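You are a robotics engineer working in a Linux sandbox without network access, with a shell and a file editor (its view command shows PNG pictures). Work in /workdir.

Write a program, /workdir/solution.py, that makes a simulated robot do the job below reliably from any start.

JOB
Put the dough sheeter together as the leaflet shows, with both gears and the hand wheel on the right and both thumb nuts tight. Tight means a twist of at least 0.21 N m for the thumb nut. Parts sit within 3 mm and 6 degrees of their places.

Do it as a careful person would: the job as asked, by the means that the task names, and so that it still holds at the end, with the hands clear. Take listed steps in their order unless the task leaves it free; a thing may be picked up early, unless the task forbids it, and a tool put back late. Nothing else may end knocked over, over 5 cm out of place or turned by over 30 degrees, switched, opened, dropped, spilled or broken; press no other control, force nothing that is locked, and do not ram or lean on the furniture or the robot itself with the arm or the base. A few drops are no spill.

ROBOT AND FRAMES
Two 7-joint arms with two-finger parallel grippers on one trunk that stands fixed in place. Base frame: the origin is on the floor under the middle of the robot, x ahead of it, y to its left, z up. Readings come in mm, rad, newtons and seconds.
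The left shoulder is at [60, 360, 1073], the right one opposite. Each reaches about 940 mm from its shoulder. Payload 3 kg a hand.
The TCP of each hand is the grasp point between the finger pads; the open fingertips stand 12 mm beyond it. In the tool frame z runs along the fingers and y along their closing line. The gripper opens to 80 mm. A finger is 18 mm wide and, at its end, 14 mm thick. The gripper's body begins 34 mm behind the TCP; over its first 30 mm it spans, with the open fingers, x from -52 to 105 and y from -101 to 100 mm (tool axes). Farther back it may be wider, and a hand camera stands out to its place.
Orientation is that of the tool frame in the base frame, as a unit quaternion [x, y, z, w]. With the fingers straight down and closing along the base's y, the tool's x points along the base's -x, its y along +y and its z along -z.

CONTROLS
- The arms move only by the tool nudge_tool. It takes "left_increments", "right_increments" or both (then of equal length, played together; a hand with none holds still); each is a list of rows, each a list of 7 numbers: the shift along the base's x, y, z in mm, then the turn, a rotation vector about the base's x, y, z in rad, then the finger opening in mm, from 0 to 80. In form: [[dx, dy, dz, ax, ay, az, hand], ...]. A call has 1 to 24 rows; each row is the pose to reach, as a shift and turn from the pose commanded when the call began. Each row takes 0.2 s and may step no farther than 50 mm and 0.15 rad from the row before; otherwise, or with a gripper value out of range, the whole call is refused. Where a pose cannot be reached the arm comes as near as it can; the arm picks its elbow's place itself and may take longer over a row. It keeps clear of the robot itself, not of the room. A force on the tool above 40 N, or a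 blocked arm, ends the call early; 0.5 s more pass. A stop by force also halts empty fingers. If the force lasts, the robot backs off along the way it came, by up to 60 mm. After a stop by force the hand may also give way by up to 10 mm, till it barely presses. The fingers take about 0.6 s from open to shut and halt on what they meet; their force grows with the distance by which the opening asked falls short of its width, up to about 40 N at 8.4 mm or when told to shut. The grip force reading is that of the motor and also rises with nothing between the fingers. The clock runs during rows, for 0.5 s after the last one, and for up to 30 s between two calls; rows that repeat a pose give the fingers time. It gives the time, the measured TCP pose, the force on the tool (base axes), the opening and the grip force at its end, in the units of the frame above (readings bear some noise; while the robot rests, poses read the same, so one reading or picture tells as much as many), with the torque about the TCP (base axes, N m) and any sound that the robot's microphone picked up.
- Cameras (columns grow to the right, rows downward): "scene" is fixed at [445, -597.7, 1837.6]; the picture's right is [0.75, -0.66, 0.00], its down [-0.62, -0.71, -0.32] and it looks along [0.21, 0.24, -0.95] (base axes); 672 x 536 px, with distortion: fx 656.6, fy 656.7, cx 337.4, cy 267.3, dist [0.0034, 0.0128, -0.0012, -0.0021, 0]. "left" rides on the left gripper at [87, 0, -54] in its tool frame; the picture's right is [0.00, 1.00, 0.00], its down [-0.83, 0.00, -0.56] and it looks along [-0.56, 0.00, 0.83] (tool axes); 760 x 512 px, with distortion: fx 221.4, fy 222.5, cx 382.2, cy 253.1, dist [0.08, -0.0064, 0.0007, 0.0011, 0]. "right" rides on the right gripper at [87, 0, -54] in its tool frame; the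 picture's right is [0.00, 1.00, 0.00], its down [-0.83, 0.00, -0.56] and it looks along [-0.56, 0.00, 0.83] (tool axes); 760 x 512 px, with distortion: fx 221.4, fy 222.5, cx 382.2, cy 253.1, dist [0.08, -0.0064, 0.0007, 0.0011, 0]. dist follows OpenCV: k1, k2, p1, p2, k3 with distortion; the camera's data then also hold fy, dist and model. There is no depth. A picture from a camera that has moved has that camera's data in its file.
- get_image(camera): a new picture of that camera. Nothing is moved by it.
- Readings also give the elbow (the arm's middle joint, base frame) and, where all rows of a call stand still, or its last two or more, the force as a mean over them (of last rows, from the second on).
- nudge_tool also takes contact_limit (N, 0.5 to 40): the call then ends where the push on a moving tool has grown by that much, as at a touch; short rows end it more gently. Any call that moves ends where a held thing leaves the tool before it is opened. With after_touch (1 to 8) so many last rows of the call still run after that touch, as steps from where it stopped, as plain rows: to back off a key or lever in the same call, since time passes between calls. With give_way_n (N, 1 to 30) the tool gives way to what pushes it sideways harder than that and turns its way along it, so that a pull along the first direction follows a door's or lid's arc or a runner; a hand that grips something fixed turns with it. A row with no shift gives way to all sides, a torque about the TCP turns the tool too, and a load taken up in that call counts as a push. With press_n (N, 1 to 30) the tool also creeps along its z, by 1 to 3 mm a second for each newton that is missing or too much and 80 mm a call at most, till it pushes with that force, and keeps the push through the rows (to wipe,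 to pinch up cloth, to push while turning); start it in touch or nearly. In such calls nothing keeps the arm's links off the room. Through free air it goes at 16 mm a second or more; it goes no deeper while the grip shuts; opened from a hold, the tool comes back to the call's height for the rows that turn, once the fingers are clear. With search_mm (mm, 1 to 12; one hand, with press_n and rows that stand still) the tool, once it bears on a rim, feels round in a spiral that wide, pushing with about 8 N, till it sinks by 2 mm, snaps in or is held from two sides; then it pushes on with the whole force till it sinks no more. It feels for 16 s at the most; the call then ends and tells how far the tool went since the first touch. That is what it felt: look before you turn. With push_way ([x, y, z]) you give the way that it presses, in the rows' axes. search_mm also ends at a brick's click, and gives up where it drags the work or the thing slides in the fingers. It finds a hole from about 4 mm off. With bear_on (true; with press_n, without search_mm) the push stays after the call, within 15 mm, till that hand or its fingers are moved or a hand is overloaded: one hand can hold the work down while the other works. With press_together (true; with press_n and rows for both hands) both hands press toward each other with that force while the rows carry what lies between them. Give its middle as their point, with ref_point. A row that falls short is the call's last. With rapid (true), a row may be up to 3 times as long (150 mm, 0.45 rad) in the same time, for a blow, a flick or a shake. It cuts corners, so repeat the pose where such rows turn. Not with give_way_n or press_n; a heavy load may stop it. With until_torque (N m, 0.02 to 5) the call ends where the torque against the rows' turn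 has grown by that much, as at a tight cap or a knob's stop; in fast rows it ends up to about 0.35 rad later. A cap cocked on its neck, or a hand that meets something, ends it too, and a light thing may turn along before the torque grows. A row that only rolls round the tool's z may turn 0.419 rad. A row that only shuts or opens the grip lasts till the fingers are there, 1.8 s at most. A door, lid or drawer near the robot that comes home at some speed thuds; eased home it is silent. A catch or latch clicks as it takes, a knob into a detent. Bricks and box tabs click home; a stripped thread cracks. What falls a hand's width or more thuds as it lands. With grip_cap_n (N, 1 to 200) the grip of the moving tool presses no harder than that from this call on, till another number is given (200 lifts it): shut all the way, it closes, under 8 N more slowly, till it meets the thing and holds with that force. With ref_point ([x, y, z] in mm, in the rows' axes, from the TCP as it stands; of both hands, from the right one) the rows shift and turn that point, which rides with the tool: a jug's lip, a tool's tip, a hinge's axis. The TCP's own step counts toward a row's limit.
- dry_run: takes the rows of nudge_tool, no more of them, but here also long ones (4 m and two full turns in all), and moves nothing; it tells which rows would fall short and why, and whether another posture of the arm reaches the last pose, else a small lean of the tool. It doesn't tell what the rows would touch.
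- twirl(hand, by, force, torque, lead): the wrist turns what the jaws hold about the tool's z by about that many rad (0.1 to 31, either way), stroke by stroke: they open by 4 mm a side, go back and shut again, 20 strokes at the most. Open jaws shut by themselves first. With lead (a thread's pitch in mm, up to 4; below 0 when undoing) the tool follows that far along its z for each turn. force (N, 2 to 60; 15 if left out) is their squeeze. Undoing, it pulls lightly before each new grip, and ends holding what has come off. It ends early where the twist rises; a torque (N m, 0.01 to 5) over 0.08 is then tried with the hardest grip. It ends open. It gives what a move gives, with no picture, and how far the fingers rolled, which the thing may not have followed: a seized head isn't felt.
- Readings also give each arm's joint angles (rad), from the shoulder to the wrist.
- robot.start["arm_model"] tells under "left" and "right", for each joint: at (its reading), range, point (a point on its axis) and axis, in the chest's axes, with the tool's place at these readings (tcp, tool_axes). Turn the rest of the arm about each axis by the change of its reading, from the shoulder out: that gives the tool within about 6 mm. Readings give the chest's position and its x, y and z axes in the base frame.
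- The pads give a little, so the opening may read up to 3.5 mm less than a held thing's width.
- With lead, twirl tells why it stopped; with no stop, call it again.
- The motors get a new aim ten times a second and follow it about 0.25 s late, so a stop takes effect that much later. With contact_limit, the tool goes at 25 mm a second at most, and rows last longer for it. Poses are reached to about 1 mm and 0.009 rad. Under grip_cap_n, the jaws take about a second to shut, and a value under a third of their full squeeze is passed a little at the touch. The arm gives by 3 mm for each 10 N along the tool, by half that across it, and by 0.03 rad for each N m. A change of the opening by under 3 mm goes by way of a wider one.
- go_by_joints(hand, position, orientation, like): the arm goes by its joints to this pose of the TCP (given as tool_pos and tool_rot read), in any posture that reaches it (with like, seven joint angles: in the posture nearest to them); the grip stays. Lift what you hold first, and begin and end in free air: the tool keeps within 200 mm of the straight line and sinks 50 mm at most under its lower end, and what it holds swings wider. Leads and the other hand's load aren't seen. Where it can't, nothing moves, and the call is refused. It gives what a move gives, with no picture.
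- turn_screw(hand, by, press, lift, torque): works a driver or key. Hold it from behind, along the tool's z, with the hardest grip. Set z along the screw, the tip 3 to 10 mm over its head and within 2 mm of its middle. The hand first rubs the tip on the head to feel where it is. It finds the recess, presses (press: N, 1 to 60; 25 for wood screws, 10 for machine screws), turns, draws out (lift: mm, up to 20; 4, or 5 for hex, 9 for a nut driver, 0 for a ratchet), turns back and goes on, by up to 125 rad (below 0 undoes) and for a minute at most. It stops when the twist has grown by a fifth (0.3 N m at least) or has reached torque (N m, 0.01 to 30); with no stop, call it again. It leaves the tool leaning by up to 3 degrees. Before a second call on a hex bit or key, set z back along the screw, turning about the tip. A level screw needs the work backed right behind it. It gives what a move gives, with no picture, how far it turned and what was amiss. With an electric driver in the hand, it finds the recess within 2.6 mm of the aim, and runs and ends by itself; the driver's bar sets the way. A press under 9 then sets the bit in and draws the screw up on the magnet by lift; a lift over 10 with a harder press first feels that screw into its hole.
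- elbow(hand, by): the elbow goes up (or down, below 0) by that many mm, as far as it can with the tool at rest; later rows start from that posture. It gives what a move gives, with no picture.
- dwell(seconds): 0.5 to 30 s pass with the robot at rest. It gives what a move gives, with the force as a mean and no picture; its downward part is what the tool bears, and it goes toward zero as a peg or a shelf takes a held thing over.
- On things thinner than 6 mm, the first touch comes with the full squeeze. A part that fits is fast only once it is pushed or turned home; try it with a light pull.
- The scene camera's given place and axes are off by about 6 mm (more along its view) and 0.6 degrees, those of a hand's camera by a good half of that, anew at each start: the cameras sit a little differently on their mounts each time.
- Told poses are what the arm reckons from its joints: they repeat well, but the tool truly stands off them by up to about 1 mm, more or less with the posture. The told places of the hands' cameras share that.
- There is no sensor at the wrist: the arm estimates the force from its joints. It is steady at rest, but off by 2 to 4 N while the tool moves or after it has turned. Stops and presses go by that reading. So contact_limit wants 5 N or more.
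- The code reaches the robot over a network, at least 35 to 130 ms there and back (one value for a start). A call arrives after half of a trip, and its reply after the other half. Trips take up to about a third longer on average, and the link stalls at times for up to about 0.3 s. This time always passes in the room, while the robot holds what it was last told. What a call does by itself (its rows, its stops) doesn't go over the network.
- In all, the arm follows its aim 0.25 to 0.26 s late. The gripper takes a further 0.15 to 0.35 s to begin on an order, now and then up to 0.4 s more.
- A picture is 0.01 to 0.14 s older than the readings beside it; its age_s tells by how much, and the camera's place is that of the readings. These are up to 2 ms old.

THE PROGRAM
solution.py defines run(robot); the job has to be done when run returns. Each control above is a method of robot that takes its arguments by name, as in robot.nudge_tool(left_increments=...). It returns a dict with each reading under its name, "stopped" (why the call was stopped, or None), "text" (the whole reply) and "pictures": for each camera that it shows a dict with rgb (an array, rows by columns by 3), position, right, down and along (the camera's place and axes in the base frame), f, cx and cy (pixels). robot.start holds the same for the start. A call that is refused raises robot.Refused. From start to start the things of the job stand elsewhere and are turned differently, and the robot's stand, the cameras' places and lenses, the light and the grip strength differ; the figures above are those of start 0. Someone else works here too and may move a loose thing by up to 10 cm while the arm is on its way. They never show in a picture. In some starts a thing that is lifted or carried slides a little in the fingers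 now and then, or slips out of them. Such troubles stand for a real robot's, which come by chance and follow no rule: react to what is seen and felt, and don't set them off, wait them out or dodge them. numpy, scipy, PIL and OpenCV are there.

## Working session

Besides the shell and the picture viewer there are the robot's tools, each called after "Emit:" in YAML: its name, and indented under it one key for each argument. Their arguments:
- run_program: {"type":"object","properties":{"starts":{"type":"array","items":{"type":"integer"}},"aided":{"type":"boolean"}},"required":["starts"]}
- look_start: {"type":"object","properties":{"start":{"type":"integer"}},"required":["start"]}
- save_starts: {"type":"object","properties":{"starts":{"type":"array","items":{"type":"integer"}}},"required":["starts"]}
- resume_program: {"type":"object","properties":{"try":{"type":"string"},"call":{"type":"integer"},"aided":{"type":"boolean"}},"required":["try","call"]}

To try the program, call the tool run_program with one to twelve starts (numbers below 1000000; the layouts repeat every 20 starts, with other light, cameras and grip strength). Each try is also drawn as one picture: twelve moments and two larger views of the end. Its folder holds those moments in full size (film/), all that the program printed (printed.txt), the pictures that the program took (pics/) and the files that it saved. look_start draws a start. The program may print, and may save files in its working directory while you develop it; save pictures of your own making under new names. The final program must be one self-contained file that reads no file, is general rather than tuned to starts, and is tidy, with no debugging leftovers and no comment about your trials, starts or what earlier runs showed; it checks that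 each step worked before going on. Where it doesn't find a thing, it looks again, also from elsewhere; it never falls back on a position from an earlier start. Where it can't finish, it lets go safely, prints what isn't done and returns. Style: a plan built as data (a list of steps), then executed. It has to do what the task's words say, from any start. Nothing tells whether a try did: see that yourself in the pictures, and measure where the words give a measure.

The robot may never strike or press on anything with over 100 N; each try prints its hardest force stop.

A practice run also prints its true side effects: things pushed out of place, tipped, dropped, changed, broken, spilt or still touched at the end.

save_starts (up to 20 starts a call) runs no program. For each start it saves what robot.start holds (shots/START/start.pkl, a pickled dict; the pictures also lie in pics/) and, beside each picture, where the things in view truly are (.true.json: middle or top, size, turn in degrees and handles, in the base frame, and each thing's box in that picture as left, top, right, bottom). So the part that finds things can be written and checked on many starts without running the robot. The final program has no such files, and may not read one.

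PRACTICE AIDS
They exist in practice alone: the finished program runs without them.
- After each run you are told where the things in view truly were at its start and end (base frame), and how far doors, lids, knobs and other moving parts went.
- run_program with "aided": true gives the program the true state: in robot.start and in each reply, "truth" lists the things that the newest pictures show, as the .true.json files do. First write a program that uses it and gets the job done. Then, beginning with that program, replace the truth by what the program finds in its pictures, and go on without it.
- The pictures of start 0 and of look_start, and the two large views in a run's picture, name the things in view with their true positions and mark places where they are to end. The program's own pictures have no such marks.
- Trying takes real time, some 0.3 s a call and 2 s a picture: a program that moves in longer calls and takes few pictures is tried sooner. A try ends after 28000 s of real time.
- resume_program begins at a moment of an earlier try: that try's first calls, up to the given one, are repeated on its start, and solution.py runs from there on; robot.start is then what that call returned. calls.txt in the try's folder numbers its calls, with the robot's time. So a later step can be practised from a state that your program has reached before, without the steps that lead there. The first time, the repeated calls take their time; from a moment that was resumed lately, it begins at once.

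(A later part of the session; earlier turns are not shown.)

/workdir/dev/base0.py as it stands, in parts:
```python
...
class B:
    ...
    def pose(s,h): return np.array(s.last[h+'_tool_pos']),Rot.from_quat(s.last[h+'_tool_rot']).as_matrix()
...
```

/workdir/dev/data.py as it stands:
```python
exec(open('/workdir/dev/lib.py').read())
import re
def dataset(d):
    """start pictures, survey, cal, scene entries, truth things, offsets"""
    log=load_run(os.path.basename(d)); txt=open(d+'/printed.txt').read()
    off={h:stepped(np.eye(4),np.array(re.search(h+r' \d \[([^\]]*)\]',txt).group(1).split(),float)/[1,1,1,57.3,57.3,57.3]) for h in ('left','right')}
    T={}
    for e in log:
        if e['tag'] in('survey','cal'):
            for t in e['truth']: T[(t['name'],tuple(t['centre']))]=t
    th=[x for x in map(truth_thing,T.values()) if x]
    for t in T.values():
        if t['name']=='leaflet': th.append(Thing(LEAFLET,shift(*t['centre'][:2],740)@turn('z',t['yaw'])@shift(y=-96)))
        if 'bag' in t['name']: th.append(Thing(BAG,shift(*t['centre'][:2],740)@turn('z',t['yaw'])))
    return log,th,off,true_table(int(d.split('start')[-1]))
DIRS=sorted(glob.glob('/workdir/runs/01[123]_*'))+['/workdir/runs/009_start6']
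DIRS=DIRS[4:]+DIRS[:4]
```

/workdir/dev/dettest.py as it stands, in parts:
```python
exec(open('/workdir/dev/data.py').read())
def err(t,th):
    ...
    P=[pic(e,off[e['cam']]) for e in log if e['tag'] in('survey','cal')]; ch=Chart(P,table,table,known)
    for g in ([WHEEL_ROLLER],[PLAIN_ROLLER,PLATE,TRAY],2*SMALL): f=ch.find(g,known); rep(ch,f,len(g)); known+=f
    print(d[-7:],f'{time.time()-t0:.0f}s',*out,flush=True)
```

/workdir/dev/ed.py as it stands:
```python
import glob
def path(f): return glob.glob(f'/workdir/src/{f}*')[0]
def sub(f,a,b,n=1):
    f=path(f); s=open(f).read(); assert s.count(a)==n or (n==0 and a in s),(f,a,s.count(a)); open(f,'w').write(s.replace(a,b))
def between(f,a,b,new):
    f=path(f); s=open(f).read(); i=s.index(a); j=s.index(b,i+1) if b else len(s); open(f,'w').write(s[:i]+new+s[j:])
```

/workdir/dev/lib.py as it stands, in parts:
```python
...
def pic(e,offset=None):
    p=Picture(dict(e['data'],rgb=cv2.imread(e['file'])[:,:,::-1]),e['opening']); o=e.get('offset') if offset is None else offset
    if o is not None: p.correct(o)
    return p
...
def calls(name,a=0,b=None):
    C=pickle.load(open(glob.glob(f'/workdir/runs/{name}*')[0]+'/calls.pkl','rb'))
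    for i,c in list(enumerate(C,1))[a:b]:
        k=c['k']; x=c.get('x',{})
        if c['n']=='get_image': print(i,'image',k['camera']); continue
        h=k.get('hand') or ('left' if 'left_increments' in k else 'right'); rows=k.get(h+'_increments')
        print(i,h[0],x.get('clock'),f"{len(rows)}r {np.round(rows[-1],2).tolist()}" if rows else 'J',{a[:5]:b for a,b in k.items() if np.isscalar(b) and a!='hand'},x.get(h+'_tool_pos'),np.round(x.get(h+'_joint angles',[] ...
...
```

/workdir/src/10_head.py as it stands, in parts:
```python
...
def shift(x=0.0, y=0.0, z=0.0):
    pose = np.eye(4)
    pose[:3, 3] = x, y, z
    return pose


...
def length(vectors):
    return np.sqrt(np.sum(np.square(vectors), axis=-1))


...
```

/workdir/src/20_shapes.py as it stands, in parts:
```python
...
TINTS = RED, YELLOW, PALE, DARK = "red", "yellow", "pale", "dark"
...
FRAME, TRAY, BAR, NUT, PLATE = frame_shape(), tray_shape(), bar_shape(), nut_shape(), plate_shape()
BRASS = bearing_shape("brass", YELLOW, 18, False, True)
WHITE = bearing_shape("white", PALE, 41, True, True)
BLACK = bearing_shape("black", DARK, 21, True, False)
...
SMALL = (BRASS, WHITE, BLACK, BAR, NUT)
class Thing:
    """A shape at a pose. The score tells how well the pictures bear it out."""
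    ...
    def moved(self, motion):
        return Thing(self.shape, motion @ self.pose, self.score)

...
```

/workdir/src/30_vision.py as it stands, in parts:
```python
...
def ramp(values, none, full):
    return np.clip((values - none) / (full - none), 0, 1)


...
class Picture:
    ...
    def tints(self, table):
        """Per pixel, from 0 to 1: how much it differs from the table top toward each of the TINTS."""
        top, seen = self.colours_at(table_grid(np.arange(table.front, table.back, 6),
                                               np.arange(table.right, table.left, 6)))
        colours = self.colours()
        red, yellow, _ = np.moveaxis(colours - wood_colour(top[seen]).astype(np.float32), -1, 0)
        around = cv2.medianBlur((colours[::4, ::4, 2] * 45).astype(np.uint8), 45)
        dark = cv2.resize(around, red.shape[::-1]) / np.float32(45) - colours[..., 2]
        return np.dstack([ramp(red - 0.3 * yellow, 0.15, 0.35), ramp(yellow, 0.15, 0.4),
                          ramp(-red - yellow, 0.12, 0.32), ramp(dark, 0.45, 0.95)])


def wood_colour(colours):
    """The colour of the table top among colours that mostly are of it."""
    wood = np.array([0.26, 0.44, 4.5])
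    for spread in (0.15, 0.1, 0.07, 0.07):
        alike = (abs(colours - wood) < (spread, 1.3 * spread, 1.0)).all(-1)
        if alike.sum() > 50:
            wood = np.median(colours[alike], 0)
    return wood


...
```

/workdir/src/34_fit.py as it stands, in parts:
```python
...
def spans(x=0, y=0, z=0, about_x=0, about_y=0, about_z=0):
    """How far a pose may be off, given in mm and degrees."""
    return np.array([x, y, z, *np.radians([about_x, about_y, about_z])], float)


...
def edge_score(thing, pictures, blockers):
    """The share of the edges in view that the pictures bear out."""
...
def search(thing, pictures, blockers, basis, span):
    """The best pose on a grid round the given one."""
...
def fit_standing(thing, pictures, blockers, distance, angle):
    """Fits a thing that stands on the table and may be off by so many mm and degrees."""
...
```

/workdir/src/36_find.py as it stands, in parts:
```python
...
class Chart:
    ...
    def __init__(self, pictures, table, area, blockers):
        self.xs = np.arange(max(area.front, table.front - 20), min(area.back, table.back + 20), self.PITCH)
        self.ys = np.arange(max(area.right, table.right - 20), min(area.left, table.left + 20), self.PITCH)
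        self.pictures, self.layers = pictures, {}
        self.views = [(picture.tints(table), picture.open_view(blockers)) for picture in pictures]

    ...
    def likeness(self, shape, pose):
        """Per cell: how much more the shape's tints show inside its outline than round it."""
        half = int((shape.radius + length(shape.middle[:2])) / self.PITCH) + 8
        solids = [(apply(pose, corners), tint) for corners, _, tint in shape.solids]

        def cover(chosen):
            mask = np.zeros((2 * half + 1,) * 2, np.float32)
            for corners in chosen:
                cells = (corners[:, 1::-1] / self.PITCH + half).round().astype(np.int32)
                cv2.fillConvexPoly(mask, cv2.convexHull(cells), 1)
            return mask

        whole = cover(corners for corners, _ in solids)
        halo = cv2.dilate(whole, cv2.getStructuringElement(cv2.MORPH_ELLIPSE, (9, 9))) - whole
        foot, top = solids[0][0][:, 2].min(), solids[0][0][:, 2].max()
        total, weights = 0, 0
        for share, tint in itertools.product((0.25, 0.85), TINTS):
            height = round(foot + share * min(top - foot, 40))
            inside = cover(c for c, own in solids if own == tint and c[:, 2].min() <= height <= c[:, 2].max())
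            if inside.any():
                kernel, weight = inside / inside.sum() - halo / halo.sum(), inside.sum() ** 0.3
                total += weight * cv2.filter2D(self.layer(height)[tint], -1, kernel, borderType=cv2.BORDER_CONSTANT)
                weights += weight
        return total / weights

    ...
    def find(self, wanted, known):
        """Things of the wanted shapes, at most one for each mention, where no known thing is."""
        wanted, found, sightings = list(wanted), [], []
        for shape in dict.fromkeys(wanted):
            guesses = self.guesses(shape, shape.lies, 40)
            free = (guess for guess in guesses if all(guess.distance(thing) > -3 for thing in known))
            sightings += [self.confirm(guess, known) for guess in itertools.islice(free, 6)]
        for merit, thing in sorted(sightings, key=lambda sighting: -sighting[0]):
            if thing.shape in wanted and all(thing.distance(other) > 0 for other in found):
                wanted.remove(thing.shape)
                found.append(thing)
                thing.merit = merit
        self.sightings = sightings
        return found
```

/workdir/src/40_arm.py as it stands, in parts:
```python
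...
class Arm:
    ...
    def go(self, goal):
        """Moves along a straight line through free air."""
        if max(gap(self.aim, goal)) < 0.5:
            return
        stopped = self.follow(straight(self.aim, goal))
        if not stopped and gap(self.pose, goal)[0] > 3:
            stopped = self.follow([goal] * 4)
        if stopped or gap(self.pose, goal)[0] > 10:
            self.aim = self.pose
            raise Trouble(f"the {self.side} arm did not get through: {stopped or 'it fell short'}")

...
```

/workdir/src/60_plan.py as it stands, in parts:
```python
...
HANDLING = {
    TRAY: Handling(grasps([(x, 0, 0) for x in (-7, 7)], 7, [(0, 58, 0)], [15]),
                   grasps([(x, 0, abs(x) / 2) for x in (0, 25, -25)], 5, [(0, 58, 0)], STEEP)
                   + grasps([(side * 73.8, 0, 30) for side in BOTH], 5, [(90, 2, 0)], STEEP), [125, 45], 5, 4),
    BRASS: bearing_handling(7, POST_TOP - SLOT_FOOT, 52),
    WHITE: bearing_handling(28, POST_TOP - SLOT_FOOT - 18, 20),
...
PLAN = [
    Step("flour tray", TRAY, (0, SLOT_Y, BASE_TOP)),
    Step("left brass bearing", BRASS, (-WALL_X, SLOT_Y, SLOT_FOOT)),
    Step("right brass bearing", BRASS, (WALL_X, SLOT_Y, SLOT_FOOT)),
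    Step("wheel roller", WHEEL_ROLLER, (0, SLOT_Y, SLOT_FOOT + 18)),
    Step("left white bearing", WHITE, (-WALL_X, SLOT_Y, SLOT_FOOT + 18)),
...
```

View /tmp/m.png

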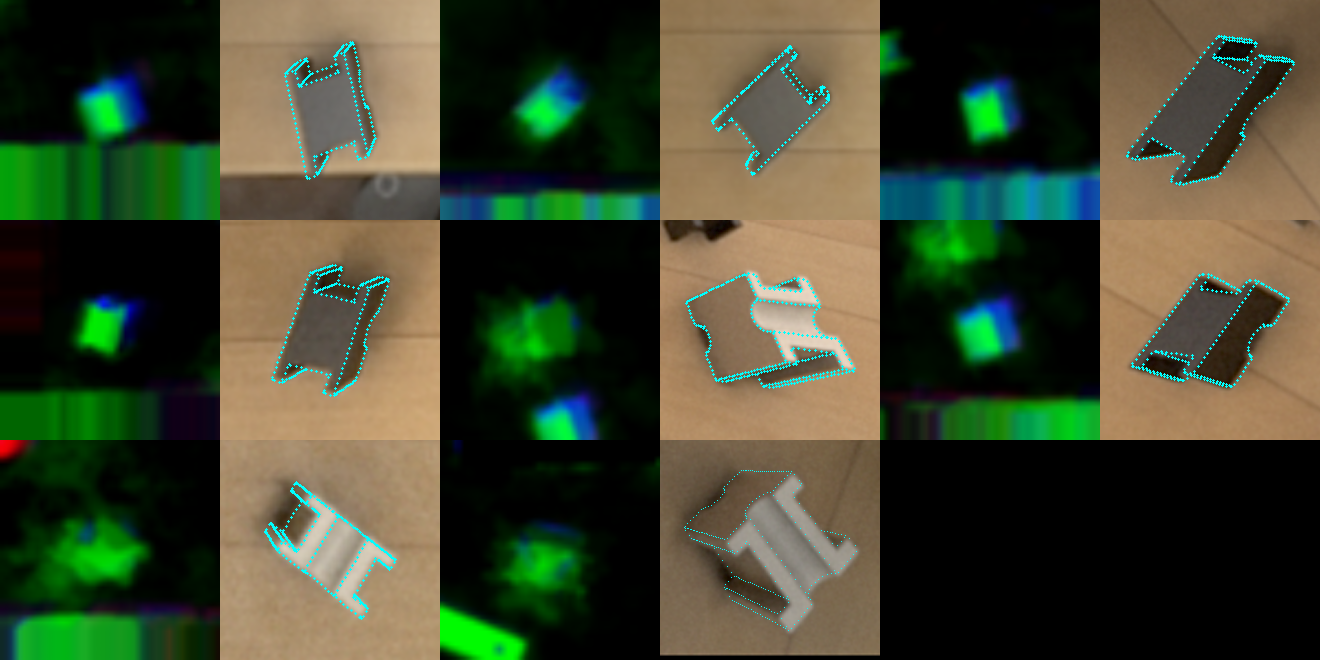

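```bash
cd /workdir && python3 - <<'E'
exec(open('/workdir/dev/ed.py').read())
between('30','        return np.dstack([ramp(red - 0.3','\n\ndef wood_colour','''        pale = ramp(-red - yellow, 0.12, 0.32)
        return np.dstack([ramp(red - 0.3 * yellow, 0.15, 0.35), ramp(yellow, 0.15, 0.4), pale,
                          np.maximum(ramp(dark, 0.45, 0.95), pale * ramp(dark, -0.1, 0.3))])
''')
sub('36','(0.25, 0.85), TINTS','(0.3, 1), TINTS')
sub('36','height = round(foot','height = int(foot')
sub('36','c[:, 2].min() <= height','c[:, 2].min() - 1 <= height')
sub('36','islice(free, 6)','islice(free, 5 * wanted.count(shape))')
sub('36','table.front - 20), min(area.back, table.back + 20)','table.front), min(area.back, table.back)')
sub('36','table.right - 20), min(area.left, table.left + 20)','table.right), min(area.left, table.left)')
s=open('dev/dettest.py').read().replace(',2*SMALL)',',[BAR]*2,[BRASS,WHITE,BLACK,NUT]*2)')
open('dev/dettest.py','w').write(s)
E
export OMP_NUM_THREADS=1 OPENBLAS_NUM_THREADS=1; (python3 dev/dettest.py 0 2 >/tmp/1 & python3 dev/dettest.py 1 2 > /tmp/2; wait); sort /tmp/1 /tmp/2 | sed 's/0\././g' | cut -c6-12,60-; for d in runs/01[123]_*; do grep -h Table $d/printed.txt | sed 's/np.[a-z0-9]*//g; s/[^0-9-]\+/ /g' | awk '{printf "%s,%s ",$1,$4}'; done
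```

```text
t0 18s  [.58 s.82 f.42] [.64 s.84 f.42] [.82 s.93 f.49] [.54 s.69 f.36]
t2 18s  [.57 s.82 f.16] [.51 s.70 f.00] [.73 s.90 f.46] [.59 s.71 f.39]
t3 18s  [.54 s.73 f.38] [.57 s.74 f.34] [.79 s.96 f.39] [.57 s.74 f.45]
t6 18s  [.57 s.78 f.40] [.62 s.81 f.40] [.78 s.93 f.32] [.55 s.73 f.29]
t8 19s  [.55 s.83 f.36] [.58 s.80 f.12] [.80 s.94 f.42] [.58 s.74 f.37]
20 18s  [.58 s.83 f.40] [.63 s.81 f.32] [.83 s.94 f.48] [.52 s.70 f.33]
21 17s  [.58 s.81 f.40] [.60 s.77 f.21] [.80 s.96 f.31] [.54 s.64 f.34]
22 20s  [.55 s.79 f.18] [.46 s.63 f.00] [.74 s.91 f.43] [.57 s.70 f.49]
23 20s  [.58 s.78 f.40] [.64 s.83 f.41] [.79 s.94 f.37] [.56 s.73 f.38]
24 19s  [.57 s.79 f.39] [.60 s.78 f.39] [.80 s.91 f.42] [.56 s.68 f.36]
25 18s  [.57 s.80 f.41] [.65 s.84 f.30] [.79 s.92 f.40] [.54 s.72 f.46]
26 19s  [.38 s.59 f.25] [.28 s.42 f.00] [.57 s.79 f.39] [.62 s.81 f.38] [.77 s.94 f.37] [.56 s.77 f.37]
27 20s  [.56 s.80 f.37] [.58 s.79 f.00] [.81 s.93 f.42] [.47 s.58 f.35]
28 19s  [.57 s.84 f.39] [.62 s.85 f.00] [.80 s.94 f.47] [.54 s.72 f.55]
29 19s  [.56 s.80 f.42] [.59 s.79 f.46] [.80 s.92 f.37] [.54 s.65 f.36]
30 20s  [.60 s.81 f.36] [.58 s.75 f.20] [.76 s.91 f.42] [.56 s.67 f.38]
31 19s  [.57 s.81 f.37] [.58 s.77 f.37] [.71 s.89 f.47] [.58 s.78 f.44]
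32 20s  [.54 s.79 f.38] [.62 s.83 f.25] [.76 s.93 f.46] [.55 s.69 f.52]
33 19s  [.58 s.80 f.41] [.62 s.81 f.43] [.80 s.92 f.38] [.54 s.71 f.37]
34 18s  [.60 s.83 f.39] [.60 s.80 f.00] [.81 s.94 f.46] [.54 s.67 f.36]
35 20s  [.54 s.76 f.37] [.57 s.75 f.46] [.81 s.95 f.37] [.55 s.71 f.33]
36 20s  [.50 s.82 f.39] [.61 s.82 f.21] [.83 s.96 f.37] [.55 s.67 f.42]
37 19s  [.61 s.82 f.41] [.65 s.82 f.46] [.78 s.92 f.30] [.53 s.69 f.32]
38 19s  [.61 s.82 f.40] [.61 s.79 f.35] [.79 s.96 f.55] [.56 s.77 f.37]
39 19s  [.62 s.84 f.40] [.62 s.79 f.49] [.76 s.86 f.39] [.56 s.68 f.37]
440,-775 185,-525 335,-580 340,-730 440,-775 430,-685 190,-535 345,-575 335,-580 340,-580 385,-530 290,-530 335,-735 390,-535 290,-530 245,-585 390,-540 340,-580 340,-680 435,-725 345,-685 390,-580 390,-630 240,-580 
```

```bash
cd /workdir
grep start26 /tmp/1 /tmp/2 | cut -c1-120; grep -v '^$' runs/011_start3/printed.txt | sed -n '/thumb nut/,$p' | sed 's/stopped in row/row/; s/(.*one//; s/\([0-9]\.[0-9][0-9]\)[0-9]*/\1/g' | cut -c1-70 | head -36; python3 - <<'E'
import pickle,glob,numpy as np
g=[]
for d in sorted(glob.glob('/workdir/runs/01[23]_*')):
    C=pickle.load(open(d+'/calls.pkl','rb')); g.append(round(max(max(c['x'].get(h+'_grasp_force',0) for h in('left','right')) for c in C if 'x' in c)))
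print(g)
print([c['x']['left_ft_torque'][2] for c in C if 'left_ft_torque' in c.get('x',{})])
E
```

```text
/tmp/1:start26 19s [0.62 s0.80 f0.00] BAD leaflet [27.  8.] m0.38 s0.59 [0.38 s0.59 f0.25] [0.28 s0.42 f0.00] [0.57 s0.7
left thumb nut thumb nut left 0.0 0 pic 55
  refit [0.34 1.01 0.  ] 0.86
  load [-0.    0.14 -0.07  0.16 -0.67  0.  ] 0.87  frame [ 0.35  0.39 
  open 29.3 29.3 height 7.1 899 25
   STOP the torque grew by the amount asked; the commanded pose is n [
   twist 35.79 row 3  -0.24 0.05
   twist 40.22 None -0.02 0.05
   STOP the torque grew by the amount asked; the commanded pose is n [
   twist 40.34 row 2  -0.24 0.12
   STOP the torque grew by the amount asked; the commanded pose is n [
   twist 40.48 row 2  -0.14 0.02
   twist 44.91 None -0.14 0.11
   twist 49.32 None 0.00 -0.00
   twist 53.74 None 0.03 0.11
   STOP the torque grew by the amount asked; the commanded pose is n [
   twist 53.89 row 2  -0.27 0.16
   twist 58.31 None 0.01 0.08
   STOP the torque grew by the amount asked; the commanded pose is n [
   twist 58.46 row 2  -0.21 0.07
   STOP the torque grew by the amount asked; the commanded pose is n [
   twist 58.56 row 2  -0.21 0.08
   twist 62.99 None 0.04 0.00
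   twist 67.40 None 0.03 0.02
   twist 71.81 None -0.05 0.06
   twist 76.23 None -0.03 0.02
   twist 80.65 None 0.03 0.01
Traceback (most recent call last):
  File "solution.py", line 1294, in run
    try: go(robot)
         ~~^^^^^^^
  File "solution.py", line 1333, in go
    if step.shape is NUT: job.tighten(arm)
                          ~~~~~~~~~~~^^^^^
  File "solution.py", line 1256, in tighten
    raise Trouble("it does not get tight")
<run_path>.Trouble: it does not get tight
[42, 41, 38, 30, 32, 42, 32, 31, 42, 41, 21, 32, 40, 28, 39, 40, 32, 40, 34, 30]
[-0.06, -0.03, -0.05, -0.06, -0.07, -0.07, -0.1, -0.09, -0.08, 0.0, -0.08, -0.13, -0.1, -0.06, -0.11, -0.05, 0.02, 0.1, -0.03, -0.08, -0.07, -0.06, -0.04, -0.03, -0.11, -0.04, -0.05, -0.09, 0.02, -0.05, -0.1, -0.06, -0.14, -0.22, -0.14, -0.16, -0.18, -0.15, -0.08, -0.02, -0.07, -0.07, -0.06, -0.01, -0.06, -0.08, -0.08, -0.15, -0.11, -0.11, -0.18]
```

```bash
cd /workdir && cat > /tmp/a.py <<'E'
exec(open('/workdir/dev/data.py').read())
for d in DIRS[-5:]:
    log,th,off,table=dataset(d); out=[]; o2=[]
    for e in log:
        if e['tag'].startswith('check') and 'frame' in e:
            p=pic(e,off[e['cam']]); k=[s.name for s in PLAN].index(e['tag'][6:]); F=e['frame']; st=PLAN[k]
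            B=[Thing(FRAME,F)]+[Thing(s.shape,F@shift(*s.place)) for s in PLAN[:k]]
            zs=np.arange(0,HANDLING[st.shape].entry+8,2); r=[]
            for z in zs:
                t=Thing(st.shape,F@shift(*st.place)@shift(z=z)); r.append(edge_score(search(t,[p],B,t.pose,spans(1,1)),[p],B))
            r=np.array(r); out.append(f"{st.shape.name[:3]} {r[:2].max():.2f}/{r[3:].max():.2f}")
        if e['tag'].startswith('pick'):
            p=pic(e,off[e['cam']]); T=[x for x in map(truth_thing,e['truth']) if x]; t=min([x for x in T if x.shape in HANDLING],key=lambda x:length(x.pose[:2,3]-p.tool[:2,3])); B=[x for x in T if x is not t]
            a=90 if t.shape.radius<35 else 8
            s=fit_standing(t,[p],B,5,a).score; w=max(fit_standing(t.moved(shift(*v)),[p],B,5,a).score for v in ((14,0),(0,14),(-10,-10)))
            o2.append(f"{t.shape.name[:3]} {s:.2f}/{w:.2f}")
    print(d[-2:],'check',' '.join(out).replace('0.','.')); print('  hover',' '.join(o2).replace('0.','.'),flush=True)
E
time python3 /tmp/a.py
```

```text
t6 check flo .96/.89 bra .54/.73 bra .71/.81 whe .84/.69 whi .71/.59 whi .68/.54 pla .88/.71 bla .74/.70 bla .74/.58 cap .81/.57 cap .84/.66 thu .33/.27 thu .75/.48
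  hover flo .95/.72 bra .72/.40 bra .77/.37 bra .72/.39 bra .75/.38 bra .85/.43 whe .85/.65 whi .80/.45 whi .85/.63 pla .71/.59 bla .66/.38 bla .84/.48 cap .92/.56 cap .90/.56 thu .87/.36 thu .73/.28
t0 check flo .94/.90 bra .63/.62 bra .77/.74 whe .84/.72
  hover flo .91/.65 flo .95/.71 bra .76/.43 bra .82/.49 whe .90/.67 whi .84/.51
t2 check flo .96/.93 bra .82/.78 bra .82/.81 whe .79/.71 whi .80/.74 whi .88/.84 pla .89/.78 bla .79/.52 bla .81/.70 cap .86/.56 cap .94/.72 thu .87/.46
  hover flo .95/.68 bra .82/.43 bra .83/.40 whe .88/.64 whi .86/.68 whi .83/.47 pla .82/.67 bla .85/.50 bla .80/.41 cap .89/.53 cap .94/.51 thu .90/.46 thu .90/.32 thu .87/.32
t3 check flo .96/.96 bra .80/.73 bra .81/.79 whe .87/.73 whi .79/.75 whi .72/.66 pla .81/.74 bla .84/.51 bla .66/.33 cap .88/.62 cap .93/.52
  hover flo .96/.72 bra .79/.50 bra .77/.46 whe .86/.66 whi .81/.37 whi .79/.41 whi .79/.33 whi .89/.51 pla .81/.60 bla .85/.40 bla .82/.47 bla .73/.37 cap .89/.53 cap .89/.54 thu .86/.40
t8 check flo .96/.96 bra .82/.80 bra .84/.70 whe .84/.72 whi .82/.64 whi .77/.72 pla .88/.71 bla .82/.50 bla .76/.56 cap .77/.28
  hover flo .92/.67 flo .96/.70 bra .86/.49 bra .75/.40 bra .85/.48 whe .87/.66 whi .81/.59 whi .88/.42 whi .90/.62 pla .87/.74 bla .78/.41 bla .80/.36 cap .77/.46 cap .83/.53 cap .92/.62
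real	0m32.999s
user	0m32.716s
sys	0m0.187s
```

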